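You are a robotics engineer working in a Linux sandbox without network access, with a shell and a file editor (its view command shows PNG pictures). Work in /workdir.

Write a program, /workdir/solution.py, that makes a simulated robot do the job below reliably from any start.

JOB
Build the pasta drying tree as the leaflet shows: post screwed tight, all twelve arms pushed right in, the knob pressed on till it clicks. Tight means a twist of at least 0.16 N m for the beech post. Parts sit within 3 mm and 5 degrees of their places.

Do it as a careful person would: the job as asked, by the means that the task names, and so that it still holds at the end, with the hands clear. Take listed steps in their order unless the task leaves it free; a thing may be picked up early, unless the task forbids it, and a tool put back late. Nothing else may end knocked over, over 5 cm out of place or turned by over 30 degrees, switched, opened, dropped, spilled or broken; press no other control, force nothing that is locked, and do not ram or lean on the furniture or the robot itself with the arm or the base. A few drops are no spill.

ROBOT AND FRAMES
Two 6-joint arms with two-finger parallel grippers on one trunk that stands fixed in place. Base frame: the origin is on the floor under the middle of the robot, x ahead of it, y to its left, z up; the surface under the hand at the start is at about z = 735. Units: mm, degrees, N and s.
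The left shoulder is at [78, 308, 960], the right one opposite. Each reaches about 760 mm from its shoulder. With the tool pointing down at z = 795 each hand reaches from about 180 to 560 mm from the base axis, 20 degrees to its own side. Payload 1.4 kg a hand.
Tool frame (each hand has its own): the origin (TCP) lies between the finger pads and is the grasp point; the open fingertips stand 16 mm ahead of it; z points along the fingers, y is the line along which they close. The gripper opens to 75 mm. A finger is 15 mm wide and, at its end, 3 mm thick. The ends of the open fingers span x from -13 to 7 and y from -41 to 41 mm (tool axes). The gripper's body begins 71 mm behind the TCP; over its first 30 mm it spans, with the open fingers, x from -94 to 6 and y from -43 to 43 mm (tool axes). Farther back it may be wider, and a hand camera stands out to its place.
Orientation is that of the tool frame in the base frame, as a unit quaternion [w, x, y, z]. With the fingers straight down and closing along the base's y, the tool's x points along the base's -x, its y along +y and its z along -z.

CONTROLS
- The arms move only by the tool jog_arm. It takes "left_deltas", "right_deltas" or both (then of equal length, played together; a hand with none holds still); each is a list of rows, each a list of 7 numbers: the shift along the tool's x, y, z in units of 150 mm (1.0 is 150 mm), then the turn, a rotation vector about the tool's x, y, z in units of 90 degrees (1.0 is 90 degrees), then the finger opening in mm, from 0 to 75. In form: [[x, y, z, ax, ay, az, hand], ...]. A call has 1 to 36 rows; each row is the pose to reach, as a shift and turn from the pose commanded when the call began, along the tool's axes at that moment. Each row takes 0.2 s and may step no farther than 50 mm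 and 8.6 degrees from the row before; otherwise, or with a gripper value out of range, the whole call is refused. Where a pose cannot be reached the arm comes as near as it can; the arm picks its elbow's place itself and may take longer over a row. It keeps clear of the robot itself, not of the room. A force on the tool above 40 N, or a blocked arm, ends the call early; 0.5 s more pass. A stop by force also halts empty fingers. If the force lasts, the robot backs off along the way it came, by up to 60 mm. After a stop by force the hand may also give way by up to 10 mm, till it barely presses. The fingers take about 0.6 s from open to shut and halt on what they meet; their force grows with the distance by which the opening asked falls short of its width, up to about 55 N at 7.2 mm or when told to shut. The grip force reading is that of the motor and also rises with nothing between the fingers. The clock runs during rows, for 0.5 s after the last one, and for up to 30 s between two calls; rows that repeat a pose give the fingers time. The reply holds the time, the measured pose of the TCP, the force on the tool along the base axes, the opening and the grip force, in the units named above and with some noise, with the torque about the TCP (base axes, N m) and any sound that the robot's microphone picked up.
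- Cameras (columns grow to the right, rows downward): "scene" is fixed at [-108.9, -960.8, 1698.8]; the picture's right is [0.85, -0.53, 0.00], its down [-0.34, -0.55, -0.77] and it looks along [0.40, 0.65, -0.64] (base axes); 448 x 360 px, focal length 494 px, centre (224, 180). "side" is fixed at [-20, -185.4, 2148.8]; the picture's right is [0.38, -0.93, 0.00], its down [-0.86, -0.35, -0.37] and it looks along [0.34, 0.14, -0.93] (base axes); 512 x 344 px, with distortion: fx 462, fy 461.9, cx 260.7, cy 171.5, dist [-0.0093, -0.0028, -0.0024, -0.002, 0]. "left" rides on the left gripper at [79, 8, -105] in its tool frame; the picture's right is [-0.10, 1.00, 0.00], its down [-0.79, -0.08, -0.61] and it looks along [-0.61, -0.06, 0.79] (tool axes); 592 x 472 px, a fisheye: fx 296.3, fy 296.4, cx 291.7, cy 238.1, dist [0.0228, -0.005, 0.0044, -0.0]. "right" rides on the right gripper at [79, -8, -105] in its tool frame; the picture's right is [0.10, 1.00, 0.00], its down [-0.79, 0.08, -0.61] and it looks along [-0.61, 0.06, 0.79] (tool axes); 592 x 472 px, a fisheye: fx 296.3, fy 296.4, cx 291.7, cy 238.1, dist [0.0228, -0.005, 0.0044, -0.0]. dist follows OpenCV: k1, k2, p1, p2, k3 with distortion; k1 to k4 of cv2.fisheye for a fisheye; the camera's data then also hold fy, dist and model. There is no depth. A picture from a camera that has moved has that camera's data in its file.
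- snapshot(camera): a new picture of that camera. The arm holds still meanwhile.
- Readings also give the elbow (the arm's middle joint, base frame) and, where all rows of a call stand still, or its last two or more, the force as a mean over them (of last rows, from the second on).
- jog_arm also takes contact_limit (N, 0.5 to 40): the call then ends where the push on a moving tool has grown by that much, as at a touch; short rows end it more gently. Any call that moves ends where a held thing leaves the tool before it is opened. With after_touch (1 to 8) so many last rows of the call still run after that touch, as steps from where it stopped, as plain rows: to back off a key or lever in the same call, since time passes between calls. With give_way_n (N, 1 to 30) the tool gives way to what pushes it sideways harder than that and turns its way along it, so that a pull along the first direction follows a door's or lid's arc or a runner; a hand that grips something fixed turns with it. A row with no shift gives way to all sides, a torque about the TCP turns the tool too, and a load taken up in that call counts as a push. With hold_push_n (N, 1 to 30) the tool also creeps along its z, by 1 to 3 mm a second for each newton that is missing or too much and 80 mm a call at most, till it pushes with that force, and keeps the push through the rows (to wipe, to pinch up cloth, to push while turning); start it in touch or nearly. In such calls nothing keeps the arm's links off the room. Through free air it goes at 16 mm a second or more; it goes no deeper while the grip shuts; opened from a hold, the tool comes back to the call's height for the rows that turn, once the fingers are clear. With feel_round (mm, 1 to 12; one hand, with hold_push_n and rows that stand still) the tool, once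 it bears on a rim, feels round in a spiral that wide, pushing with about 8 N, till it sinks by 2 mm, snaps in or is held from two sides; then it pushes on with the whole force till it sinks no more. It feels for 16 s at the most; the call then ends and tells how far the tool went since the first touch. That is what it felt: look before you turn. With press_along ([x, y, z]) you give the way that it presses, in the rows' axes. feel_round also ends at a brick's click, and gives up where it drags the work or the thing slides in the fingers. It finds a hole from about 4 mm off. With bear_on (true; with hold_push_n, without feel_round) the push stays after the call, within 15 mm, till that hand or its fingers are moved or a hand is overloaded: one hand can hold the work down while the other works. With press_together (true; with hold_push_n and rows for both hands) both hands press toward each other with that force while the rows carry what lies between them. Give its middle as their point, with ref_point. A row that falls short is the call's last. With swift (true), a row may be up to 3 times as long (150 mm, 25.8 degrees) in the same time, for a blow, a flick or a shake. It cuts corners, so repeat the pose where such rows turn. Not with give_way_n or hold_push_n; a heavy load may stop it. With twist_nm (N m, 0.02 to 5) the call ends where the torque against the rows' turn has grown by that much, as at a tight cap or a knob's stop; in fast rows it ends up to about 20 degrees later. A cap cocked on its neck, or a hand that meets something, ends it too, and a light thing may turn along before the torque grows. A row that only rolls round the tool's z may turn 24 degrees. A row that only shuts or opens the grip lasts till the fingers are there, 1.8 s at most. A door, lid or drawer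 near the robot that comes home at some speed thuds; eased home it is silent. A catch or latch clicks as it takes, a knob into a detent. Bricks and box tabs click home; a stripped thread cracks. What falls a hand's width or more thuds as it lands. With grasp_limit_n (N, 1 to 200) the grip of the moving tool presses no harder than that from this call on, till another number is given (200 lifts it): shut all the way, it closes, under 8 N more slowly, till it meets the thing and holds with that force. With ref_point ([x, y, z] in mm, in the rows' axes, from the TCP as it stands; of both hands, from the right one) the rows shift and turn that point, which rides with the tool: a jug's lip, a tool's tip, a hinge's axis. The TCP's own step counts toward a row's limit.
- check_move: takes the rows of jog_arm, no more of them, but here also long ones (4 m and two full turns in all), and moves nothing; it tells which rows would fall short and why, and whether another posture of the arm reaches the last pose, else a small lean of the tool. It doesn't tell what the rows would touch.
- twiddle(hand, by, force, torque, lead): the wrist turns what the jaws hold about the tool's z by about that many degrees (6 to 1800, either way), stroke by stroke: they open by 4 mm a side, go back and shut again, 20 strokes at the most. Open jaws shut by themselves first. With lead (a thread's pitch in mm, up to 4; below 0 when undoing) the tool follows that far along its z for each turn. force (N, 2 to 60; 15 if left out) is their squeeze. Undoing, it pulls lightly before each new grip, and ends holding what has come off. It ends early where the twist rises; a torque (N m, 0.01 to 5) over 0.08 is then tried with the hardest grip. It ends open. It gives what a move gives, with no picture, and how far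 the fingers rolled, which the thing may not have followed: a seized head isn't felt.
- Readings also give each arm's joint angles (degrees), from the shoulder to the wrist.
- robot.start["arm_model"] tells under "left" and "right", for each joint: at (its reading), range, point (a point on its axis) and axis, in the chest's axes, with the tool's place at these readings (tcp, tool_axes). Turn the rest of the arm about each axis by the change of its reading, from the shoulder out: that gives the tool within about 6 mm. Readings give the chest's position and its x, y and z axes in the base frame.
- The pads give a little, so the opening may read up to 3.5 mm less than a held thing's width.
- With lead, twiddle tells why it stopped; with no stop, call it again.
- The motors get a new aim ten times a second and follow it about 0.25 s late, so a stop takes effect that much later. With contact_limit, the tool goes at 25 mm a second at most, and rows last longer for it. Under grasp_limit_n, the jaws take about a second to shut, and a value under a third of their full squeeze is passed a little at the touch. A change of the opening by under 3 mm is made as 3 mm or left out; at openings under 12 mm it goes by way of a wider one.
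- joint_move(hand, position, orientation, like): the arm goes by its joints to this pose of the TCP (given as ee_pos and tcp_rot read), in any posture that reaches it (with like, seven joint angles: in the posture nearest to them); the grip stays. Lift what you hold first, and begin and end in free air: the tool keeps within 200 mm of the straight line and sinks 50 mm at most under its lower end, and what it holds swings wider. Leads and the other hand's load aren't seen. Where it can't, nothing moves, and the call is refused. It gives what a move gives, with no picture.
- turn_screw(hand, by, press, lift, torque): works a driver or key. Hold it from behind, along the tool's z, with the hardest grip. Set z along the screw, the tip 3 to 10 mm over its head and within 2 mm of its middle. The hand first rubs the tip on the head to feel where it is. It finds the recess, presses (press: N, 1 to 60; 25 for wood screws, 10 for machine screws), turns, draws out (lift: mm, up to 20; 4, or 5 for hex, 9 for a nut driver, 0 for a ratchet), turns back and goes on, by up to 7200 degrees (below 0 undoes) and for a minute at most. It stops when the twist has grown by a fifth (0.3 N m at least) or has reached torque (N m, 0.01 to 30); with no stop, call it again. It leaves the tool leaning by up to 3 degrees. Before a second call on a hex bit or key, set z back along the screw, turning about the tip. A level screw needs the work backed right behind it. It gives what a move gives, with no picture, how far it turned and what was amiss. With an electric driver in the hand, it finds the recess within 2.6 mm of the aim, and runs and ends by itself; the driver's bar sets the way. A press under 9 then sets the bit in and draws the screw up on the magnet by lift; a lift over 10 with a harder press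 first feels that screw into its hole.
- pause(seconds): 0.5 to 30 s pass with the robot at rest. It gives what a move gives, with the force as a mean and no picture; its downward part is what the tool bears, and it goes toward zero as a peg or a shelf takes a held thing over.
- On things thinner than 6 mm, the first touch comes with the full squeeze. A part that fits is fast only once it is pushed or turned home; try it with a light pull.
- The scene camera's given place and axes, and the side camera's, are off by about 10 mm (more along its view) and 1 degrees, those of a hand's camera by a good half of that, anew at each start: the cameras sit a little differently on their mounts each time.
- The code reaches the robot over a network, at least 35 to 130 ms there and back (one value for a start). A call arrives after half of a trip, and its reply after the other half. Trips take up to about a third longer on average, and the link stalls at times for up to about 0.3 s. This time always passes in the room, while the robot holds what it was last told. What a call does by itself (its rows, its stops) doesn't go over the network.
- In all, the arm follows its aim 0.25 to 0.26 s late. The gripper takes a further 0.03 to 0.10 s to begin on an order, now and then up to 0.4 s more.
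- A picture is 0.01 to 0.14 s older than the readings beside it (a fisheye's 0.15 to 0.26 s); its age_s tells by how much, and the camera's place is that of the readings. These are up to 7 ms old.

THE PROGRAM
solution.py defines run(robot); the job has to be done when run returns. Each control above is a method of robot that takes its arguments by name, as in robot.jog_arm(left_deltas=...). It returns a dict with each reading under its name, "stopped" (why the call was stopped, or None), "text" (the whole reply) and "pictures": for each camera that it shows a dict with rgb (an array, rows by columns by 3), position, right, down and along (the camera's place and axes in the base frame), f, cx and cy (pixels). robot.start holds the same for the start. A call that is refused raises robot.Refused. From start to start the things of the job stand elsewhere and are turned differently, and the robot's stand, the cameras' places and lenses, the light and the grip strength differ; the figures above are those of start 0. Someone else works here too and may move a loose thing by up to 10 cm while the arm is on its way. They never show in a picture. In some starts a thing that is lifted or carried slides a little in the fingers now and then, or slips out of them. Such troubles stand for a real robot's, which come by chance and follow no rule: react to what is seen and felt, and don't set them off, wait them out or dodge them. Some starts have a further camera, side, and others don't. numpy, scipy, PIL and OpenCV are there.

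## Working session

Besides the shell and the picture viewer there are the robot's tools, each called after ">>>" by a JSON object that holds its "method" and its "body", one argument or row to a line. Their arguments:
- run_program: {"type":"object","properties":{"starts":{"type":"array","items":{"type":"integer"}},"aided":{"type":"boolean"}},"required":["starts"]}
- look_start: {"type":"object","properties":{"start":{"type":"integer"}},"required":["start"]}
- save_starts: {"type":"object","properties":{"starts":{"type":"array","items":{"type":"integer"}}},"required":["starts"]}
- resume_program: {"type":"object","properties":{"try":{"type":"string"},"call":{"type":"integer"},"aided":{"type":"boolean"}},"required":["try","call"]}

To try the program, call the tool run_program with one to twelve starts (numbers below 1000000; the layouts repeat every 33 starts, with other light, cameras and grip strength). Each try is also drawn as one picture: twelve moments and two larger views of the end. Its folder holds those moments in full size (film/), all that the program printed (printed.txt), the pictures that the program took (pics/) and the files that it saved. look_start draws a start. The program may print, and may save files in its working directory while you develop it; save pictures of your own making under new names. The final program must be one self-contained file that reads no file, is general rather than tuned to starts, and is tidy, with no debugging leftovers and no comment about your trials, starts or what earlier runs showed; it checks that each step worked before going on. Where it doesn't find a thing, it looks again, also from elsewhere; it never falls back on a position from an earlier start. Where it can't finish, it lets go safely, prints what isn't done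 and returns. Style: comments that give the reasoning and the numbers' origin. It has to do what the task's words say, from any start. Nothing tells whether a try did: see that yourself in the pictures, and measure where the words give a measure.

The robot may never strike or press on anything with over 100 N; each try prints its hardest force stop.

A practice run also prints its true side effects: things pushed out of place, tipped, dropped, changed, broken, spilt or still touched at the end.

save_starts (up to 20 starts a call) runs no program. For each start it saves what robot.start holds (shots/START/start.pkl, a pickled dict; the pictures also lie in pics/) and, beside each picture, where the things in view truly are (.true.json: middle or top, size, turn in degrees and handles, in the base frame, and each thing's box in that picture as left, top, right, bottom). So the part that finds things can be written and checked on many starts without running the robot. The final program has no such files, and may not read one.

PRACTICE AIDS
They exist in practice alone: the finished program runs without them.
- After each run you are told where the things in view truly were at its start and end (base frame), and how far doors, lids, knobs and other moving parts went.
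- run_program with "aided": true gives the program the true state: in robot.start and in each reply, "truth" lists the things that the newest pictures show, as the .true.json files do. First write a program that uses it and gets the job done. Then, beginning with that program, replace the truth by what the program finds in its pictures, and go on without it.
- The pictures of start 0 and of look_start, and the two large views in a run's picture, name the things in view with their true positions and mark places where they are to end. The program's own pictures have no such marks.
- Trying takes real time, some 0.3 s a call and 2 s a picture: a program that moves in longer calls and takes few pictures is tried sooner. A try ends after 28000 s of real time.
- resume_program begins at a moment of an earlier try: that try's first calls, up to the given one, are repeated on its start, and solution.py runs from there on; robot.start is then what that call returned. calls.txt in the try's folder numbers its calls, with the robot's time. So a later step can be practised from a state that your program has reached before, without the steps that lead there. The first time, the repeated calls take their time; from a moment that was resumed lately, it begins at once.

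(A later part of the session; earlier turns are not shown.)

```bash
cd /workdir && wc -l src/*.py && cat src/p1_base.py
```

```text
    23 src/dev_head.py
    36 src/dev_tail.py
   204 src/p1_base.py
   662 src/p2_vision.py
   309 src/p3_motion.py
   187 src/p4_job.py
   428 src/p5_post.py
   232 src/p6_arms.py
  2081 total
"""Builds the pasta drying tree: post onto the foot, twelve arms level by level, then the knob.

The arms' readings are off by several degrees, so everything is measured with the hand cameras.
One Kalman filter holds the errors of both arms and the poses of the parts; each picture updates
it through the outlines of the parts' known shapes. Moves are planned in true space and turned
into the readings that get there. Units: mm, degrees, N.
"""
from collections import namedtuple

import cv2
import numpy as np
from scipy.spatial.transform import Rotation

# Sizes of the kit, as the hand cameras measure them.
TABLE = 735.0                                   # height of the table top (task text)
FOOT_R, FOOT_RIM, FOOT_H = 75.0, 20.0, 24.0     # its top rises a little from the rim inwards
STUD_R, STUD_H = 4.0, 11.0
POST_R, POST_H, SPIGOT_R, SPIGOT_H = 22.0, 240.0, 5.0, 10.0
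HOLE_Z = 100.0 + 24.0 * np.arange(6)            # six levels of two opposite holes ...
HOLE_TURN = 30.0                                # ... each turned this much from the one below
HOLE_DEPTH = 18.0
THREAD_PITCH = 3.0
DOWEL_R, DOWEL_L = 6.0, 150.0
RACK_PITCH, RACK_H = 38.0, 22.0                 # the arms lie half sunk in their racks
BALL_R, BALL_Z, COLLAR_R, COLLAR_H = 16.0, 29.0, 15.0, 12.0
BEVEL = 1.5                                     # all rims are chamfered

X, Y, Z = np.eye(3)
RAD = np.pi / 180


class Mishap(Exception):
    """A step did not work; the message says how."""


# ---------------------------------------------------------------- geometry

def norm(v):
    return np.linalg.norm(v, axis=-1)


def unit(v):
    v = np.asarray(v, float)
    return v / (norm(v)[..., None] + 1e-12)


def dot(a, b):
    return (a * b).sum(-1)


def wrap(angle, period=360.0):
    return (angle + period / 2) % period - period / 2


def ramp(value, zero, one):
    return np.clip((value - zero) / (one - zero), 0, 1)


def heading(angle):
    """Level unit vector(s) at this azimuth."""
    a = np.asarray(angle) * RAD
    return np.stack([np.cos(a), np.sin(a), 0 * a], -1)


def azimuth(v):
    return np.arctan2(v[..., 1], v[..., 0]) / RAD


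def between(a, b):
    return np.arccos(np.clip(dot(unit(a), unit(b)), -1, 1)) / RAD


def spin(axis, angle):
    """Rotation matrices about coordinate axis 0, 1 or 2."""
    a = np.asarray(angle, float) * RAD
    i, j = (axis + 1) % 3, (axis + 2) % 3
    R = np.zeros(a.shape + (3, 3))
    R[..., axis, axis] = 1
    R[..., i, i] = R[..., j, j] = np.cos(a)
    R[..., j, i], R[..., i, j] = np.sin(a), -np.sin(a)
    return R


def rot(vector):
    return cv2.Rodrigues(np.asarray(vector, float) * RAD)[0]


def rotvec(R):
    return Rotation.from_matrix(R).as_rotvec() / RAD


def frame(R=np.eye(3), p=(0, 0, 0)):
    R, p = np.asarray(R, float), np.asarray(p, float)
    T = np.zeros(np.broadcast_shapes(R.shape[:-2], p.shape[:-1]) + (4, 4))
    T[..., :3, :3], T[..., :3, 3], T[..., 3, 3] = R, p, 1
    return T


def along(z, p=(0, 0, 0), x=Z):
    """Frame at p with this z axis, its x axis as near to x as can be."""
    z = unit(z)
    y = np.cross(z, x)
    y = unit(y if norm(y) > 1e-3 else np.cross(z, np.roll(x, 1)))
    return frame(np.column_stack([np.cross(y, z), y, z]), p)


def place(T):
    return T[..., :3, 3]


def inv(T):
    return np.linalg.inv(T)


def carry(T, points):
    return np.asarray(points) @ np.swapaxes(T[..., :3, :3], -1, -2) + (
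        place(T) if T.ndim == 2 else place(T)[..., None, :])


def shifted(T, by):
    return frame(T[..., :3, :3], place(T) + by)


def nudged(T, twist):
    """T shifted by twist[:3] and turned about its own origin by twist[3:]."""
    return frame(rot(twist[3:6]) @ T[:3, :3], place(T) + twist[:3])


def swung(T, centre, vector):
    """T turned about a point."""
    return frame(rot(vector), centre) @ shifted(T, -np.asarray(centre))


def gap(A, B):
    """The twist that nudges A to B."""
    return np.r_[place(B) - place(A), rotvec(B[:3, :3] @ A[:3, :3].T)]


def to_segment(points, a, b):
    t = np.clip((points - a) @ (b - a) / (dot(b - a, b - a) + 1e-9), 0, 1)
    return norm(points - a - t[..., None] * (b - a))


# ---------------------------------------------------------------- arm model

# Link sizes and joint ranges from robot.start["arm_model"]; the two arms are mirror images.
SHOULDER = np.array([60.0, 300.0, 960.0])       # on the first (upright) axis, level with the second
SHOULDER_OUT, UPPER_ARM, WRIST_LINK = 20.0, 264.0, 74.0
FOREARM = np.array([245.0, 0.0, 60.0])
WRIST = np.array([-44.0, 0.0, -166.3])          # where the last two axes cross, in the tool frame
LOWEST = np.array([-148.0, -88, 2, -88, 2, -118])
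HIGHEST = np.array([173.0, 118, 175, 88, 178, 118])
TOOL_DOWN = np.diag([-1.0, 1, -1])


def chain(side, q):
    """Tool pose, a point on each joint axis and the axes; side is +1 (left) or -1 (right)."""
    q = np.asarray(q, float)
    yaw = spin(2, -side * q[..., 0])
    upper, fore, link = (yaw @ spin(1, a) for a in
                         (q[..., 1], q[..., 1] + q[..., 2] - 90, q[..., 1:4].sum(-1) - 180))
    hand = link @ spin(0, side * (q[..., 4] - 90))
    R = hand @ spin(2, side * q[..., 5]) @ TOOL_DOWN
    base = SHOULDER * [1, side, 1] + 0 * yaw[..., 0]
    shoulder = base + SHOULDER_OUT * yaw[..., 0]
    elbow = shoulder + UPPER_ARM * upper[..., 2]
    knuckle = elbow + fore @ FOREARM
    wrist = knuckle - WRIST_LINK * link[..., 2]
    points = np.stack([base, shoulder, elbow, knuckle, wrist, wrist], -2)
    axes = np.stack([-side * yaw[..., 2]] + 3 * [yaw[..., 1]]
                    + [side * link[..., 0], side * hand[..., 2]], -2)
    return frame(R, wrist - R @ WRIST), points, axes


def joints_for(side, T):
    """Inverse of chain. Out of reach, the elbow angle comes out far beyond its range."""
    wrist = place(T) + T[..., :3, :3] @ WRIST - SHOULDER * [1, side, 1]
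    yaw = azimuth(wrist)
    M = spin(2, -yaw) @ T[..., :3, :3] @ TOOL_DOWN
    pitch = np.arctan2(M[..., 0, 2], M[..., 2, 2])
    out = norm(wrist[..., :2]) - SHOULDER_OUT + WRIST_LINK * np.sin(pitch)
    up = wrist[..., 2] + WRIST_LINK * np.cos(pitch)
    fore = norm(FOREARM)
    cosine = (out ** 2 + up ** 2 - UPPER_ARM ** 2 - fore ** 2) / (2 * UPPER_ARM * fore)
    bend = np.arccos(np.clip(cosine, -1, 1))
    lean = np.arctan2(out, up) - np.arctan2(fore * np.sin(bend), UPPER_ARM + fore * np.cos(bend))
    j2, j3 = lean / RAD, (bend + np.arctan2(FOREARM[2], FOREARM[0])) / RAD
    return np.stack([-side * yaw, j2, np.where(cosine > 1, -90, j3), wrap(pitch / RAD + 180 - j2 - j3),
                     90 - side * np.arcsin(np.clip(M[..., 1, 2], -1, 1)) / RAD,
                     side * np.arctan2(M[..., 1, 0], M[..., 1, 1]) / RAD], -1)


def leeway(q):
    """Degrees left to the nearest joint stop. The elbow is straight at 14, so it counts from 20."""
    return np.minimum(np.minimum(q - LOWEST, HIGHEST - q).min(-1), q[..., 2] - 20)


def weight_torques(tool, points, axes, load=0.0):
    """Gravity's torque (N m) at the joints, from rough link masses and a load in kg."""
    masses = [(1.3, points[1:3].mean(0), 2), (1.0, points[2:4].mean(0), 3),
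              (0.45, 0.3 * points[3] + 0.7 * points[4], 4), (0.4, points[5], 5),
              (0.7, carry(tool, [-35, 0, -85]), 6), (load, place(tool), 5)]
    return sum(dot(axes, np.cross(at - points, -9.81e-3 * kg * Z)) * (np.arange(6) < carried_by)
               for kg, at, carried_by in masses)
```

```bash
cd /workdir && cat src/p3_motion.py
```

```text
# ---------------------------------------------------------------- moving

# The hand as balls (x, y, z, radius) in the tool frame: a finger from its inner face, then the rest.
FINGER_BALLS = np.array([[3, 1.5, 13, 3], [-4, 1.5, 13, 3], [0, 3, 1, 5], [-15, 3, 0, 5], [0, 5, -15, 6],
                         [-15, 5, -15, 6], [-30, 5, -17, 6], [-4, 9, -35, 10], [-25, 9, -35, 10],
                         [-46, 8, -36, 9], [-8, 13, -56, 14], [-37, 13, -56, 14], [-64, 11, -58, 12]])
BODY_BALLS = np.array([[x, y, -92, 22] for x in (-15, -44, -73) for y in (-23, 23)]
                      + [[-88, y, -77, 8] for y in (-35, 0, 35)]
                      + [[-44, 0, -128, 44], [-44, 0, -166, 48], [79, 0, -105, 20], [52, 0, -118, 14],
                         [22, 0, -130, 16]])
SIGHT_BALLS = np.array([[55, 0, -50, 3], [35, 0, 0, 3]])  # the camera's view of what lies before the fingers
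# Where check_move finds the robot itself: the slab that carries the arms, and round each upper arm.
SLAB_MIDDLE, SLAB_HALF, UPPER_ARM_R = 832 * Z, np.array([178.0, 443, 35]), 58.0
CLUTTER_H = 13.0                                # the post's holder, the only low thing not tracked
LEAFLET_H = 290.0
TRAVEL, BRISK, STEADY, GENTLE = 70.0, 40.0, 20.0, 6.0   # mm a row of 0.2 s; a degree counts as 5 mm
# From the lag behind the told pose: degrees that each joint gives per N m, and that friction holds it back.
GIVE = np.array([0.17, 0.15, 0.33, 3.0, 3.6, 5.7])
STICTION = np.array([0.04, 0.15, 0.1, 0.2, 0.3, 0.3])


def pointing(azimuth_, pitch, roll=0.0):
    """Tool axes for fingers that point down, raised by pitch towards this azimuth."""
    return spin(2, azimuth_) @ spin(1, -np.asarray(pitch)) @ TOOL_DOWN @ spin(2, roll)


def backed(T, by):
    return T @ frame(p=-np.multiply.outer(by, Z))


def combinations(*values):
    return [v.ravel() for v in np.meshgrid(*values, indexing="ij")]


def cell_of(points):
    index = np.rint((points[..., :2] - GRID[0, 0, :2]) / CELL).astype(int)
    return tuple(np.moveaxis(np.clip(index, 0, np.array(GRID.shape[:2]) - 1), -1, 0))


def distance_to(cells):
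    return CELL * cv2.distanceTransform(np.uint8(~cells), cv2.DIST_L2, 5)


def paced(path, pace):
    """Rows along a dense joint path, each of at most pace, easing in and out."""
    tools = chain(1, path)[0]
    steps = np.maximum(norm(np.diff(place(tools), axis=0)), 5 * np.maximum(
        norm(rotvec(tools[1:, :3, :3] @ np.swapaxes(tools[:-1, :3, :3], 1, 2))),
        1.2 * abs(np.diff(path, axis=0)).max(1)))
    run = np.r_[0, np.cumsum(steps + 1e-6)]
    count = int(np.ceil(run[-1] / pace + (1.4 if pace > GENTLE else 0)))
    sizes = np.minimum(np.minimum(np.arange(1, count + 1) * 0.55, np.arange(count, 0, -1) * 0.45), 1)
    at = run[-1] * (np.cumsum(sizes) / sizes.sum() if pace > GENTLE else np.arange(1, count + 1) / count)
    return np.column_stack([np.interp(at, run, joint) for joint in path.T])


def through(stations, count=16):
    return np.vstack([np.linspace(a, b, count) for a, b in zip(stations, stations[1:])])


def pushing(arm, path, force):
    """The joint path told so far beyond itself that the tool, held to it, exerts this force."""
    tool, points, axes = chain(arm.side, path)
    return path + GIVE * dot(axes, np.cross(place(tool)[..., None, :] - points,
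                                            np.asarray(force)[..., None, :])) / 1000


class Rig(Tracker):
    """The robot's two arms among the things: moves in true space, and pictures."""

    def __init__(self, robot):
        super().__init__()
        self.robot = robot
        self.clutter = self.leaflet = np.full(GRID.shape[:2], 1e3)     # distances seen from above
        self.variety = 0.0                      # grows after mishaps, so that plans do not repeat
        self.note(robot.start)
        for arm in self.arms:
            arm.told = arm.read

    def other(self, arm):
        return self.arms[arm is self.arms[0]]

    def held(self, arm):
        return [t for t in self.things if t.holder is arm]

    def note(self, reply):
        for arm in self.arms:
            if arm.name + "_ee_pos" in reply:
                w, x, y, z = reply[arm.name + "_tcp_rot"]
                arm.heed(frame(Rotation.from_quat([x, y, z, w]).as_matrix(), reply[arm.name + "_ee_pos"]))
                arm.width = reply[arm.name + "_gripper_width"]
                arm.force, arm.torque = (np.array(reply[arm.name + k]) for k in ("_force", "_wrist_torque"))
        return reply

    # ---- room

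    def hand_balls(self, arm, width=None, load=True):
        """Balls in the tool frame that cover the hand and what it holds."""
        finger = FINGER_BALLS + [0, (max(arm.grip, arm.width) if width is None else width) / 2, 0, 0]
        hand = [finger, finger * [1, -1, 1, 1], BODY_BALLS]
        for thing in self.held(arm) if load else []:
            for _, a, b, r in thing.solids_at(thing.pose):
                run = np.linspace(a, b, 2 + int(norm(b - a) / 15))
                inset = np.clip(np.minimum(norm(run - a), norm(run - b)), 0.7 * r, r) if norm(b - a) else r
                hand.append(np.c_[run, inset * np.ones(len(run))])
        return np.vstack(hand)

    @staticmethod
    def true_balls(arm, q, hand, rough=False):
        """Centres and radii of the hand's balls and of some along the forearm, for each joint pose."""
        tool, points, _ = chain(arm.side, q + (arm.error[OFFSET] if rough else arm.bend(q.mean(0))))
        links = [points[:, 3] + t * (points[:, k] - points[:, 3]) for k, t in ((4, 0.5), (2, 0), (2, 0.25), (2, 0.5))]
        centres = np.concatenate([carry(tool, hand[:, :3]), np.stack(links, 1)], 1)
        return carry(arm.base(), centres), np.r_[hand[:, 3], 48, 48, 40, 40]

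    @staticmethod
    def own_room(arm, q, hand):
        """The hand's distance to the robot itself, by the readings, as the robot judges it."""
        tool, points, _ = chain(arm.side, q)
        hand = np.vstack([hand, SIGHT_BALLS])
        centres = carry(tool, hand[:, :3])
        outside = abs(centres - SLAB_MIDDLE) - SLAB_HALF
        slab = norm(np.maximum(outside, 0)) + np.minimum(outside.max(-1), 0)
        way, off = unit(points[:, 2:3] - points[:, 1:2]), centres - points[:, 1:2]
        link = norm(off - np.clip(dot(off, way), -90, UPPER_ARM)[..., None] * way) - UPPER_ARM_R
        return (np.minimum(slab, link) - hand[:, 3]).min(1)

    def clearance(self, arm, q, without=(), width=None, load=True, partner=None, rough=False):
        """For each joint pose, the least distance to the table, the things and the robot.

        The other arm counts at the joint poses given as partner, else where it is.
        """
        hand, other = self.hand_balls(arm, width, load), self.other(arm)
        centres, radii = self.true_balls(arm, q, hand, rough)
        height, cells = centres[..., 2] - TABLE, cell_of(centres)
        room = np.minimum.reduce([height, np.maximum(self.clutter[cells], height - CLUTTER_H),
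                                  np.maximum(self.leaflet[cells], height - LEAFLET_H)])
        low, high = centres.min((0, 1)) - 110, centres.max((0, 1)) + 110
        for _, a, b, r in self.solids(list(without) + self.held(arm), frames=True):
            if (np.maximum(a, b) + r < low).any() or (np.minimum(a, b) - r > high).any():
                continue
            length, off = norm(b - a), centres - a
            if length:
                run = off @ unit(b - a)
                side = np.sqrt(np.maximum(np.einsum("...i,...i", off, off) - run ** 2, 0)) - r
                end = abs(run - length / 2) - length / 2
                room = np.minimum(room, np.where(np.minimum(side, end) > 0, np.hypot(side, end), np.maximum(side, end)))
            else:
                room = np.minimum(room, norm(off) - r)
        for theirs in [other.told] if partner is None else partner:
            middles, sizes = self.true_balls(other, theirs[None], self.hand_balls(other, load=False))
            for middle, r in zip(middles[0, ::2], sizes[::2]):
                room = np.minimum(room, norm(centres - middle) - r - 12)
        return np.minimum((room - radii).min(1), self.own_room(arm, q, hand))

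    def ease(self, arm, tools, without, width, backs=(0,)):
        """How comfortably an empty hand takes these poses, also backed off; -inf where it cannot."""
        q = np.array([arm.rough_reading_for(backed(tools, by)) for by in backs])
        slack = leeway(q).min(0)
        score, good = np.full(slack.shape, -np.inf), slack > 4
        if good.any():
            room = np.min([self.clearance(arm, at[good], without, width, False, (), True) for at in q], 0)
            score[good] = np.where(room > -1, np.minimum(slack[good], 20) + 4 * np.minimum(room, 6), -np.inf)
        return score + self.variety * self.random.normal(size=score.shape)

    def route(self, arm, goal, start=None, without=()):
        """A clear joint path: straight if it can be, else by the nearest of many random stations."""
        start = arm.told if start is None else start
        ends = self.clearance(arm, np.array([start, goal]), without)
        spread = np.array([18, 16, 18, 25, 20, 25])
        tries = [[start, goal]]
        for size in np.linspace(0.3, 2, 300):
            t = np.sort(self.random.beta(0.7, 0.7, (1 + len(tries) % 3, 1)), 0)
            lean = spread * self.random.normal(size=(len(t), 6)) - [4, 12, 8, 0, 0, 0]
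            stations = start + t * (goal - start) + size * (0.15 + 3.4 * t * (1 - t)) * lean
            tries.append([start, *np.clip(stations, LOWEST + [4, 4, 22, 4, 10, 4], HIGHEST - 4), goal])
        best = (-np.inf, None)
        for stations in tries:
            path = through(stations, 40 // (len(stations) - 1))
            # 20 mm is asked on the way, for cut corners and lag; near the ends only what they have.
            run = np.r_[0, np.cumsum(norm(np.diff(path, axis=0)))]
            wanted = np.minimum(20, np.minimum(ends[0] + run / 2, ends[1] + (run[-1] - run) / 2) - 2)
            spare = (self.clearance(arm, path, without) - wanted).min()
            if spare >= 0:
                return path
            best = max(best, (spare, path), key=lambda found: found[0])
        dbg("route short by", best[0], ends)  #D
        if best[0] < -12:
            raise Mishap(f"no clear way for the {arm.name} arm")
        return best[1]

    def arc(self, arm, begin, centre, angle, shift=(0, 0, 0)):
        """The joint path of the true tool from a pose round an upright axis."""
        return np.array([arm.reading_for(shifted(swung(begin, centre, t * angle * Z), t * np.asarray(shift)))
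                         for t in np.linspace(0, 1, 2 + int(abs(angle) / 5))])

    def line(self, arm, goal, start=None, relative=False):
        """The joint path of a straight move of the true tool.

        With relative, the way from the measured pose is added to the told one, so that whatever
        friction and load hold the arm back by stays allowed for.
        """
        first = arm.q if relative else arm.told if start is None else start
        begin = arm.tool(first)
        twist = gap(begin, goal)
        count = 2 + int(max(norm(twist[:3]) / 25, norm(twist[3:]) / 10))
        path = np.array([arm.reading_for(nudged(begin, t * twist)) for t in np.linspace(0, 1, count)])
        return path + (arm.told - arm.q if relative else 0)

    def within_reach(self, arm, path, width=None):
        """A joint path, cut short where it nears a joint's stop or the robot itself."""
        path = through(path, 4)
        room = np.minimum(leeway(path) - 1, self.own_room(arm, path, self.hand_balls(arm, width)))
        return path[:np.argmax(np.r_[room, -np.inf] < min(0, room[0] - 2))]

    # ---- calls

    def play(self, moves, **options):
        """Runs rows of joint readings with their openings, {arm: [(q, grip), ...]}; False if cut short."""
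        moves = {arm: rows for arm, rows in moves.items() if rows}
        length, done = max(map(len, moves.values()), default=0), 0
        moves = {arm: rows + rows[-1:] * (length - len(rows)) for arm, rows in moves.items()}
        while done < length:
            deltas, count, swift = {}, min(36, length - done), False
            for arm, rows in moves.items():
                tools = chain(arm.side, [arm.told] + [q for q, _ in rows[done:done + count]])[0]
                local = inv(tools[0]) @ tools[1:]
                turns, steps = rotvec(local[:, :3, :3]), inv(tools[:-1]) @ tools[1:]
                count = min(count, 1 + np.argmax(np.r_[norm(turns)[:-1] > 150, True]))
                swift |= norm(place(steps)).max() > 49 or norm(rotvec(steps[:, :3, :3])).max() > 8.4
                deltas[arm] = np.c_[place(local) / 150, turns / 90, [g for _, g in rows[done:done + len(local)]]]
            reply = self.note(self.robot.jog_arm(
                **{arm.name + "_deltas": rows[:count].tolist() for arm, rows in deltas.items()},
                **options, **({"swift": True} if swift else {})))
            done += count
            short = [key for key in reply if "out of reach" in key or "as far as" in key]
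            for arm, rows in moves.items():
                arm.told, arm.grip = rows[done - 1]
                if reply["stopped"] or short or "hold_push_n" in options:
                    arm.told = arm.read
            dbg_play(self, moves, reply, count, options)  #D
            self.reply = reply
            for arm in self.arms:
                if self.held(arm) and arm.width < 0.6 * self.held(arm)[0].width:
                    raise Mishap(f"the {self.held(arm)[0].name} slipped out of the {arm.name} hand")
            if reply["stopped"] or short:
                return False
        return True

    @staticmethod
    def rows(arm, path, pace, grip=None):
        return [(q, arm.grip if grip is None else grip) for q in paced(path, pace)]

    def still(self, arm, count=1, grip=None):
        return [(arm.told, arm.grip if grip is None else grip)] * count

    def travel(self, goals, grip=None, without=()):
        """Takes arms to joint readings by clear ways, empty hands with this opening."""
        for _ in range(3):
            moves = {arm: self.rows(arm, self.route(arm, q, without=without), TRAVEL, None if self.held(arm) else grip)
                     for arm, q in goals.items()}
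            if self.play({arm: rows + rows[-1:] for arm, rows in moves.items()}):
                return
        raise Mishap("an arm was stopped on its way")

    def glide(self, goals, pace=STEADY, relative=False, grip=None, **options):
        """Straight moves to true tool poses."""
        moves = {arm: self.rows(arm, self.line(arm, T, relative=relative), pace, grip)
                 for arm, T in goals.items()}
        return self.play({arm: rows + rows[-1:] for arm, rows in moves.items()}, **options)

    def settle(self, goals, within=0.7):
        """Small moves till the measured poses are the wanted ones, whatever friction holds back."""
        for _ in range(3):
            off = {arm: gap(arm.tool(), T) for arm, T in goals.items()}
            late = {arm: T for arm, T in goals.items() if norm(off[arm] * [1, 1, 1, 1.5, 1.5, 1.5]) > within}
            if not late or not self.glide(late, GENTLE, relative=True):
                break

    def squeeze(self, openings, **options):
        """Opens or shuts the fingers; such a row lasts till they are there."""
        self.play({arm: self.still(arm, 2, grip) for arm, grip in openings.items()}, **options)

    def picture(self, arm):
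        view = View(arm, self.robot.snapshot(camera=arm.name)["pictures"][arm.name])
        self.drift(arm, view.q)
        return view

    def look(self, arm, *things):
        """A picture, and how well each of these things fits it. Only the first may have moved far."""
        view = self.picture(arm)
        return view, [self.see(view, thing, doubt=thing is things[0]) for thing in things]

    def viewpoint(self, arm, target, back, unlike=(), partner=None):
        """Joint readings that point the hand at a target from a free side, across these azimuths."""
        turn, pitch, roll = combinations(np.arange(-180, 180, 15), (25, 40, 55, 70), (0, -40, 40, -80, 80))
        tools = backed(frame(pointing(turn, pitch, roll), target), back)
        q = arm.rough_reading_for(tools)
        cost = (norm(q - arm.told) / 12 + abs(roll) / 8 + abs(pitch - 50) / 3 + 2 * np.maximum(0, 15 - leeway(q))
                + sum(weight * np.cos((turn - angle) * RAD) ** 6 for angle, weight in unlike))
        good = np.flatnonzero(leeway(q) > 5)
        room = self.clearance(arm, q[good], width=75, partner=partner) if len(good) else np.zeros(1)
        if room.max() < 12:
            raise Mishap(f"no place for the {arm.name} camera")
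        best = good[np.argmin(cost[good] + np.where(room > 12, np.maximum(0, 35 - room), np.inf))]
        dbg("viewpoint", turn[best], pitch[best], roll[best], cost[best], unlike)  #D
        return arm.reading_for(tools[best])
```

```bash
cd /workdir && cat src/p4_job.py && cat src/p6_arms.py
```

```text
# ---------------------------------------------------------------- handling

# Joint readings from which the two cameras see the whole table from some 40 cm up. The wrist
# turns both ways between them, so that its errors can be told from the other joints'.
SURVEY = np.array([[-5, -5, 92, 86, 90, 0], [5, 12, 78, 72, 95, 75],
                   [30, 5, 85, 70, 90, 0], [-5, 10, 80, 78, 85, -80]], float)
HOVER = 60.0                                    # how far short of a grasp the hand stops to look
SPARE = 18.0                                    # how much wider than a thing the fingers open
AROUND = np.arange(0, 360, 15)


def knob_grasps(turns, pitches, back=4):
    """By the ball; at pitch 0 from straight above a standing knob."""
    turn, pitch = combinations(turns, pitches)
    return backed(frame(pointing(turn, pitch), BALL_Z * Z), back)


def rod_grasps(turns, heights, leans, backs=(4,), flips=(0,)):
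    """From the side of the post or a dowel, leaning towards its origin; at turn 0 along its x."""
    turn, height, lean, back, flip = combinations(turns, heights, leans, backs, flips)
    return backed(frame(pointing(turn, 90 - lean, flip), height[:, None] * Z), back)


def flat(shift, turn):
    """The spread of a thing that rests at a known height."""
    return np.array([shift, shift, 0.4, 0.1, 0.1, turn])


class Handler(Rig):
    """Picks things up and puts them down."""

    passing = None                              # a thing that is only being taken elsewhere

    def scene(self, *first):
        """The things worth fitting to a picture, these ones first."""
        return list(first) + [t for t in self.things
                              if t.solids and t.pose is not None and not t.holder and t not in first]

    def check(self, arm, thing, complaint):
        """Looks at a thing and its surroundings; it has to be where it is thought to be."""
        if (self.look(arm, *self.scene(thing))[1][0] or 0) < 0.5:
            raise Mishap(f"the {thing.name} {complaint}")

    def free_table(self, without):
        """For each cell, the distance to anything on the table but these things."""
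        return np.minimum(self.clutter, distance_to(covered(self.solids(without, frames=True), 0)))

    def rest(self, *arms):
        """Takes hands to their own sides, clear of the tree and the racks."""
        self.travel({arm: SURVEY[0] for arm in arms if norm(arm.told - SURVEY[0]) > 1})

    def take(self, picks):
        """Grips things, {arm: (thing, grasp in its frame)}, after a last look at each from close by."""
        self.rest(*(arm for arm in self.arms if arm not in picks and not self.held(arm)))
        goals = {arm: arm.reading_for(backed(thing.pose @ grasp, HOVER)) for arm, (thing, grasp) in picks.items()}
        self.travel(goals, min(75, max(thing.width for thing, _ in picks.values()) + SPARE))
        moves = {}
        for arm, (thing, grasp) in picks.items():
            self.loosen(thing, thing.freedom * [1, 1, 1, 0.5, 0.5, 0.5])
            self.check(arm, thing, "is not where it was")
            halfway = self.line(arm, backed(thing.pose @ grasp, HOVER / 2))
            rows = self.rows(arm, np.vstack([halfway, self.line(arm, thing.pose @ grasp, halfway[-1])]), STEADY)
            moves[arm] = rows + rows[-1:]
        if not self.play(moves):
            raise Mishap("a hand met something on its way to a grasp")
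        self.settle({arm: thing.pose @ grasp for arm, (thing, grasp) in picks.items()}, 2.5)
        self.squeeze({arm: 0 for arm in picks}, grasp_limit_n=200)
        missed = [arm for arm, (thing, _) in picks.items() if abs(arm.width + 1 - thing.width) > 3]
        for arm, (thing, grasp) in picks.items():
            if arm not in missed:
                # The flat pads bring what they close on into their middle plane, the tool's y = 0.
                pose, height = inv(arm.tool()) @ thing.pose, grasp[2, 3]
                axis = unit(pose[:3, 2] * [1, 0, 1])
                pose = along(axis, carry(pose, height * Z) * [1, 0, 1] - height * axis, pose[:3, 0])
                self.put(thing, arm.tool() @ pose, 0.3 * np.ones(6), arm)
                self.loosen(thing, [1, 0, 1, 0, 0.7, 0], arm.tool()[:3, :3])
                arm.load = thing.weight
        if missed:
            raise Mishap(f"the {missed[0].name} hand missed the {picks[missed[0]][0].name}")

    def lift(self, arms, by=45):
        """Lifts what the hands hold straight up, and sees how it sits in the fingers."""
        paths = {arm: self.line(arm, shifted(arm.tool(), by * Z), relative=True) for arm in arms}
        self.play({arm: self.rows(arm, self.within_reach(arm, path), STEADY) for arm, path in paths.items()})
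        for arm in arms:
            self.see_held(self.picture(arm))

    def see_held(self, view):
        """Fits what a hand holds. It can slide between the pads, so a poor fit is tried more widely."""
        thing, = self.held(view.arm)
        for slide in (0, 5, 12):
            self.loosen(thing, [slide, 0, slide, 0, slide, 0], view.arm.tool()[:3, :3])
            fit = self.see(view, thing, 0.6)
            if fit is None or fit >= 0.6:
                break

    def let_go(self, arm, spread, pose=None):
        """From now on the held thing stands by itself; the fingers have yet to open."""
        thing, = self.held(arm)
        self.put(thing, thing.world() if pose is None else pose, spread)
        arm.load = 0.0

    def withdraw(self, *arms):
        """Opens the fingers and backs them off."""
        moves = {}
        for arm in arms:
            opening = min(75, arm.width + SPARE) if arm.grip == 0 else arm.grip
            path = self.within_reach(arm, self.line(arm, backed(arm.tool(), HOVER), arm.read), opening)
            moves[arm] = [(arm.read, arm.grip)] + [(arm.read, opening)] * 3 + self.rows(arm, path, BRISK, opening)
            moves[arm] += moves[arm][-1:]
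        self.play(moves)

    def plan(self, thing, grasps, targets, costs):
        """The arm, grasp and target with which a thing is best moved; None if there are none."""
        best, opening = (-np.inf, None), thing.width + SPARE
        for arm in self.arms:
            if self.held(arm):
                continue
            picking = self.ease(arm, thing.pose @ grasps, [thing], opening, (0, HOVER))
            picking -= 0.4 * thing.weight * abs(grasps[:, 2, 3] - thing.solids[0].b[2] / 2)
            order = [i for i in np.argsort(-picking)[:150] if picking[i] > -np.inf]
            tools = targets @ grasps[order][:, None]
            hope = picking[order][:, None] - costs + np.minimum(leeway(arm.rough_reading_for(tools)), 20)
            for i, j in [np.unravel_index(np.argsort(-hope, None)[:700], hope.shape)] if order else []:
                score = picking[order][i] - costs[j] + self.ease(arm, tools[i, j], [thing], opening, (0, HOVER))
                k = score.argmax()
                if score[k] > best[0]:
                    best = score[k], (arm, grasps[order[i[k]]], targets[j[k]])
        dbg("plan", thing.name, best[0], best[1] and (best[1][0].name, place(best[1][2]), (thing.pose @ best[1][1])[:3, 2], (best[1][2] @ best[1][1])[:3, 2]))  #D
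        return best[1]

    def put_down(self, arm, target):
        thing, = self.held(arm)
        self.travel({arm: arm.reading_for(shifted(target @ inv(thing.pose), 35 * Z))})
        self.glide({arm: shifted(target @ inv(thing.pose), -0.5 * Z)}, 10, relative=True)
        self.let_go(arm, [4, 4, 1, 1, 1, 4], target)
        self.withdraw(arm)

    def move(self, thing, arm, grasp, target):
        """Picks a thing up and puts it down on the table again."""
        self.passing = thing
        self.take({arm: (thing, grasp)})
        self.lift([arm])
        self.put_down(arm, target)
        self.passing = None
        self.check(arm, thing, "did not stay as it was put down")

    def places(self, thing, lying):
        """Poses on free table, lying (with x down) or standing, and what their nearness to things costs."""
        length, radius = thing.solids[-1].b[2] * lying, thing.width / 2
        x, y, turn = combinations(np.arange(240, 580, 30), np.arange(-480, 490, 30), np.arange(0, 360, 30))
        middles = np.c_[x, y, 0 * x + TABLE + lying * (radius - 0.5)]
        under = middles + np.linspace(-0.5, 0.5, 9)[:, None, None] * length * heading(turn)
        free = self.free_table([thing])[cell_of(under)].min(0) - radius
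        poses = frame(spin(2, turn) @ along(X if lying else Z, x=-Z)[:3, :3], under[0])
        cost = np.maximum(0, 45 - free) + norm(middles - place(thing.world())) / 30
        return poses[free > 15], cost[free > 15]

    def lay_down(self, thing, grasps, next_grasps, takers):
        """Lays a round thing in the open, where one of these arms finds one of the next grasps easy."""
        targets, cost = self.places(thing, True)
        order = np.argsort(cost)[:1200]
        targets, cost = targets[order], cost[order]
        cost -= np.max([self.ease(arm, targets @ grasp, [thing], thing.width + SPARE, (0, HOVER))
                        for arm in takers for grasp in next_grasps], 0)
        order = np.argsort(cost)[:300:3]
        roll = inv(along(thing.pose[:3, 2], place(thing.pose), -Z)) @ thing.pose
        plan = self.plan(thing, grasps, targets[order] @ roll, cost[order])
        if plan is None:
            raise Mishap(f"no way to move the {thing.name}")
        self.move(thing, *plan)

    def put_away(self, arm):
        """Puts what a hand holds on the table, standing or lying as it now is."""
        thing, = self.held(arm)
        now = thing.world()
        lying = now[2, 2] < 0.7
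        targets, cost = self.places(thing, lying)
        order = np.argsort(cost)[:600]
        targets = targets[order] @ (inv(along(now[:3, 2], place(now), -Z)) @ now if lying else frame())
        for above in (0, 4, 8, 16):             # the fingers may reach below a thin thing
            score = self.ease(arm, shifted(targets, above * Z) @ inv(thing.pose), [thing], thing.width + SPARE)
            if score.max() > -np.inf:
                return self.put_down(arm, shifted(targets[np.argmax(score - cost[order])], above * Z))
        raise Mishap(f"no place to put the {thing.name} down")

    # ---- the arms

    def mouth(self, arm):
        """The frame at the mouth of the hole that this hand fills next: z out of it, x down.

        For the high holes it is rolled, so that the fingers point forwards and the arm reaches.
        """
        holes = [self.tree.pose @ hole_frame(self.level, half) for half in (0, 1)]
        roll = spin(2, -arm.side * ROLL * self.level)
        return max(holes, key=lambda hole: arm.side * hole[1, 2]) @ frame(roll, POST_R * Z)

    def tip(self, arm, dowel):
        """Where a dowel's tip is in the frame of the hand's hole: z is below 0 inside."""
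        return place(inv(self.mouth(arm)) @ dowel.world())

    def aim(self, arm, depth):
        """The tool's pose with its dowel so deep in the hole."""
        return backed(self.mouth(arm), depth) @ inv(self.held(arm)[0].pose)

    def choose_dowel(self, arm, spoken_for):
        """The dowel, its pose (origin at the end that goes in) and the grasp that suit a hand best."""
        best = (-np.inf, None)
        loose = [d for d in self.dowels if d.pose is not None and not d.holder and d not in spoken_for]
        started = [d for d in loose if d.fast and norm(self.tip(arm, d)) < 25]
        for dowel in started or [d for d in loose if not d.fast]:
            for pose in [dowel.pose] if started else [dowel.pose, dowel.pose @ END_FOR_END]:
                pose = along(pose[:3, 2], place(pose), -Z)
                middle = carry(pose, DOWEL_L / 2 * Z)
                score = self.ease(arm, pose @ DOWEL_GRASPS, [dowel], dowel.width + SPARE, (0, HOVER))
                # Near the tree first, before its arms grow over them; strays before they are knocked about.
                score += (-np.arange(len(score)) - 12 * (np.arange(len(score)) % 2) - norm(middle - self.spot) / 4
                          + 100 * (middle[2] < TABLE + 12) - 300 * (arm.side * middle[1] < -60))
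                if score.max() > best[0]:
                    best = score.max(), (dowel, pose, DOWEL_GRASPS[score.argmax()])
        return best[1]

    def fetch_dowels(self):
        """Gives each hand a dowel, held aslant near its outer end.

        Where the robot's slab is in the way of that grasp, the dowel is first laid in the open.
        """
        for _ in range(4):
            picks = {}
            for arm in self.arms:
                if not self.held(arm):
                    picks[arm] = self.choose_dowel(arm, [pick[0] for pick in picks.values() if pick])
            for arm, pick in picks.items():
                own = [d for d in self.dowels if d.pose is not None and not d.holder and not d.fast
                       and not any(other and other[0] is d for hand, other in picks.items() if hand is not arm)]
                if not own and not pick:
                    raise Mishap("an arm is missing")
                if not pick or arm.side * carry(pick[1], DOWEL_L / 2 * Z)[1] < -60:
                    dowel = min(own, key=lambda d: norm(carry(d.pose, DOWEL_L / 2 * Z) - self.spot - 150 * arm.side * Y)
                                + 10 * self.variety * self.random.normal())
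                    dowel.pose = along(dowel.pose[:3, 2], place(dowel.pose), -Z)
                    self.lay_down(dowel, rod_grasps([0], np.arange(45, 110, 15), (-15, 0, 15), [11], (0, 180)),
                                  DOWEL_GRASPS[1:2], [arm])
                    break
            else:
                for dowel, pose, _ in picks.values():
                    dowel.pose = pose
                if picks:
                    self.take({arm: (dowel, grasp) for arm, (dowel, _, grasp) in picks.items()})
                    self.lift([arm for arm, pick in picks.items() if not pick[0].fast])
                return
        raise Mishap("no arm could be fetched")

    def sight(self, arms):
        """Each hand looks along its dowel at the tree."""
        for arm in arms:
            view = self.picture(arm)
            if (self.see(view, self.tree) or 0) < 0.5:
                raise Mishap("the tree is not where it was")
            self.see_held(view)
            dbg("tip", arm.name, self.tip(arm, self.held(arm)[0]))  #D

    def line_up(self, arms):
        """Brings the dowels' tips to 4 mm before their holes. Held low at first, they show the holes."""
        self.travel({arm: arm.reading_for(shifted(self.aim(arm, -45), -3 * Z)) for arm in arms})
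        for arm in arms:
            self.loosen(self.held(arm)[0], [0.5, 0, 0.5, 0, 0.4, 0], arm.tool()[:3, :3])
        self.sight(arms)
        self.glide({arm: self.aim(arm, -12) for arm in arms}, STEADY, relative=True)
        self.sight(arms)
        self.glide({arm: self.aim(arm, -4) for arm in arms}, GENTLE, relative=True)
        self.settle({arm: self.aim(arm, -4) for arm in arms}, 1.5)

    def bear(self, seats, forces):
        """Pushes tools at their poses with one force after the other; seats: {arm: (pose, way)}."""
        self.play({arm: [(pushing(arm, arm.reading_for(seat), force * way), 0) for force in forces]
                   for arm, (seat, way) in seats.items()})

    def seats(self, depth):
        return {arm: (self.aim(arm, depth), -self.mouth(arm)[:3, 2]) for arm in self.arms}

    def fit_level(self):
        """Both hands push an arm in from opposite sides, so that each backs the post for the other."""
        self.fetch_dowels()
        dowels = {arm: self.held(arm)[0] for arm in self.arms}
        self.line_up([arm for arm in self.arms if not dowels[arm].fast])
        checkpoint(self, f"lined{self.level}")  #D
        self.push_level()  #D

    def push_level(self):
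        dowels = {arm: self.held(arm)[0] for arm in self.arms}
        tips = lambda tag: dbg(tag, [self.tip(arm, dowels[arm]) for arm in self.arms])  #D
        spy = lambda: self.robot.snapshot(camera="scene")  #D
        tips("lined"); spy()  #D
        self.bear(self.seats(1), [0, 0, 2, 3, 3]); tips("touch"); spy()  #D
        for arm in self.arms: arm.told = arm.read  #D
        self.play(self.feel(self.seats(2), 4, 4)); tips("felt"); spy()  #D
        for force in ((0, 4, 8, 12, 16, 22) if self.level < 2 else (0, 10, 20)):  #D
            self.bear(self.seats(HOLE_DEPTH), [max(0, force - 5), force, force, force]); tips(f"force {force}"); spy()  #D
            if force == 10 or force == 8:  #D
                if max(self.tip(arm, dowels[arm])[2] for arm in self.arms) > -3: dbg("NOT IN")  #D
        self.bear(self.seats(HOLE_DEPTH), [14, 8, 3, 0, 0]); tips("relaxed")  #D
        self.loosen(self.tree, flat(3, 2))
        self.sight(self.arms)
        self.turn_tree()

    def turn_tree(self):
        """Still holding both arms, turns the tree on, so that the next holes face the hands."""
        tree, centre = self.tree, place(self.tree.pose)
        angle = 0 if self.level == 5 else np.clip(wrap(self.facing(), 180) + HOLE_TURN - FACING, 0, 45)
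        shift, moves = self.homeward(angle / 2), {}
        for arm in self.arms if angle else []:
            path = paced(self.arc(arm, arm.tool(), centre, -angle, shift), STEADY)
            inward = unit((centre - place(chain(arm.side, path)[0])) * [1, 1, 0])
            moves[arm] = [(q, 0) for q in pushing(arm, path, 4 * inward + 2.5 * np.cross(Z, inward))] + [(path[-1], 0)]
        self.play(moves)
        ends = [carry(self.held(arm)[0].world(), DOWEL_L * Z) for arm in self.arms]
        turn = azimuth(ends[0] - ends[1]) - azimuth(self.mouth(self.arms[0])[:3, 2])
        self.put(tree, frame(spin(2, turn) @ tree.pose[:3, :3], np.r_[np.mean(ends, 0)[:2], centre[2]]), flat(4, 3))
        for arm in self.arms:
            dowel, = self.held(arm)
            self.dowels.remove(dowel)
            self.retire(dowel)
        for half in (0, 1):
            tree.solids += dowel.solids_at(hole_frame(self.level, half) @ frame(p=(POST_R - HOLE_DEPTH) * Z))
            tree.holes.remove((self.level, half))
        self.level += 1
        self.withdraw(*self.arms)
        for arm in self.arms:
            self.check(arm, tree, "got out of place")
        dbg("level done", place(tree.pose), wrap(self.facing(), 180))  #D

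    # ---- the knob

    def press_knob(self):
        knob, tree = self.knob, self.tree
        top = carry(tree.pose, POST_H * Z)
        targets = frame(spin(2, AROUND), top + (SPIGOT_H + 20) * Z)
        if not knob.holder:
            if knob.pose[2, 2] < 0.9:
                self.park_knob()
            plan = self.plan(knob, knob_grasps(AROUND, (25, 32, 39, 46)), targets, np.zeros(len(targets)))
            if plan is None:
                raise Mishap("the knob is out of reach")
            self.take({plan[0]: (knob, plan[1])})
            self.lift([plan[0]])
        arm = knob.holder
        self.rest(self.other(arm))
        tools = targets @ inv(knob.pose)
        score = self.ease(arm, tools, [], knob.width + SPARE, (0, HOVER)) + leeway(arm.rough_reading_for(tools))
        self.travel({arm: arm.reading_for(tools[score.argmax()])})
        seat = self.centre_over(arm, tree, POST_H + SPIGOT_H)
        checkpoint(self, "knobover")  #D
        spy = lambda tag: (dbg(tag, place(inv(tree.pose) @ knob.world())), self.robot.snapshot(camera="scene"))  #D
        spy("over")  #D
        self.play(self.feel({arm: (shifted(seat, -2 * Z), -Z)}, 4, 3.5)); spy("felt")  #D
        home = {arm: (shifted(seat, -SPIGOT_H * Z), -Z)}
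        for force in (0, 5, 10, 15, 20, 25):  #D
            self.bear(home, [max(0, force - 3), force, force, force]); spy(f"force {force}")  #D
        self.bear(home, [16, 8, 3, 0, 0]); spy("relaxed")  #D
        self.let_go(arm, [1, 1, 3, 1, 1, 1])
        self.withdraw(arm)
        self.look(self.other(arm), tree, knob)
        dbg("knob on", place(inv(tree.pose) @ knob.world()))  #D
        self.capped = True

    # ---- the whole

    def assemble(self):
        if self.tree is None:
            if not self.post.holder:
                self.park_knob()
                self.fetch_post()
            self.mount_post()
            checkpoint(self, "mounted")  #D
        if not self.tight or self.level == 0 and abs(wrap(self.facing() - FACING, 180)) > 20:
            self.screw_post()
        while self.level < len(HOLE_Z):
            checkpoint(self, f"level{self.level}")  #D
            self.fit_level()
        checkpoint(self, "knob")  #D
        if not self.capped:
            self.press_knob()
        self.rest(*self.arms)

    def recover(self, giving_up=False):
        """Frees the hands from whatever is fast or lost; what they still carry they keep, if it is needed."""
        for arm in self.arms:
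            for thing in self.held(arm):
                if arm.width < 0.6 * thing.width:
                    thing.pose = thing.holder = None
                    arm.load = 0.0
                elif thing.fast:
                    self.let_go(arm, [3, 3, 1, 1, 1, 2])
        self.withdraw(*(arm for arm in self.arms if not self.held(arm) and self.clearance(arm, arm.read[None])[0] < 30))
        for arm in self.arms:
            if self.held(arm) and (giving_up or self.held(arm)[0] is self.passing):
                self.put_away(arm)
        self.passing = None

    def finish(self):
        for attempt in range(ATTEMPTS):
            try:
                if attempt:
                    self.recover()
                self.survey()
                self.assemble()
                return
            except (Mishap, self.robot.Refused) as mishap:
                print(f"Trouble: {mishap}.")
                dbg("MISHAP", _tb.format_exc()[-420:])  #D
                if attempt >= 2: return  #D
                self.variety = min(4.0, 0.7 * attempt)


def run(robot):
    Job(robot).finish()
```

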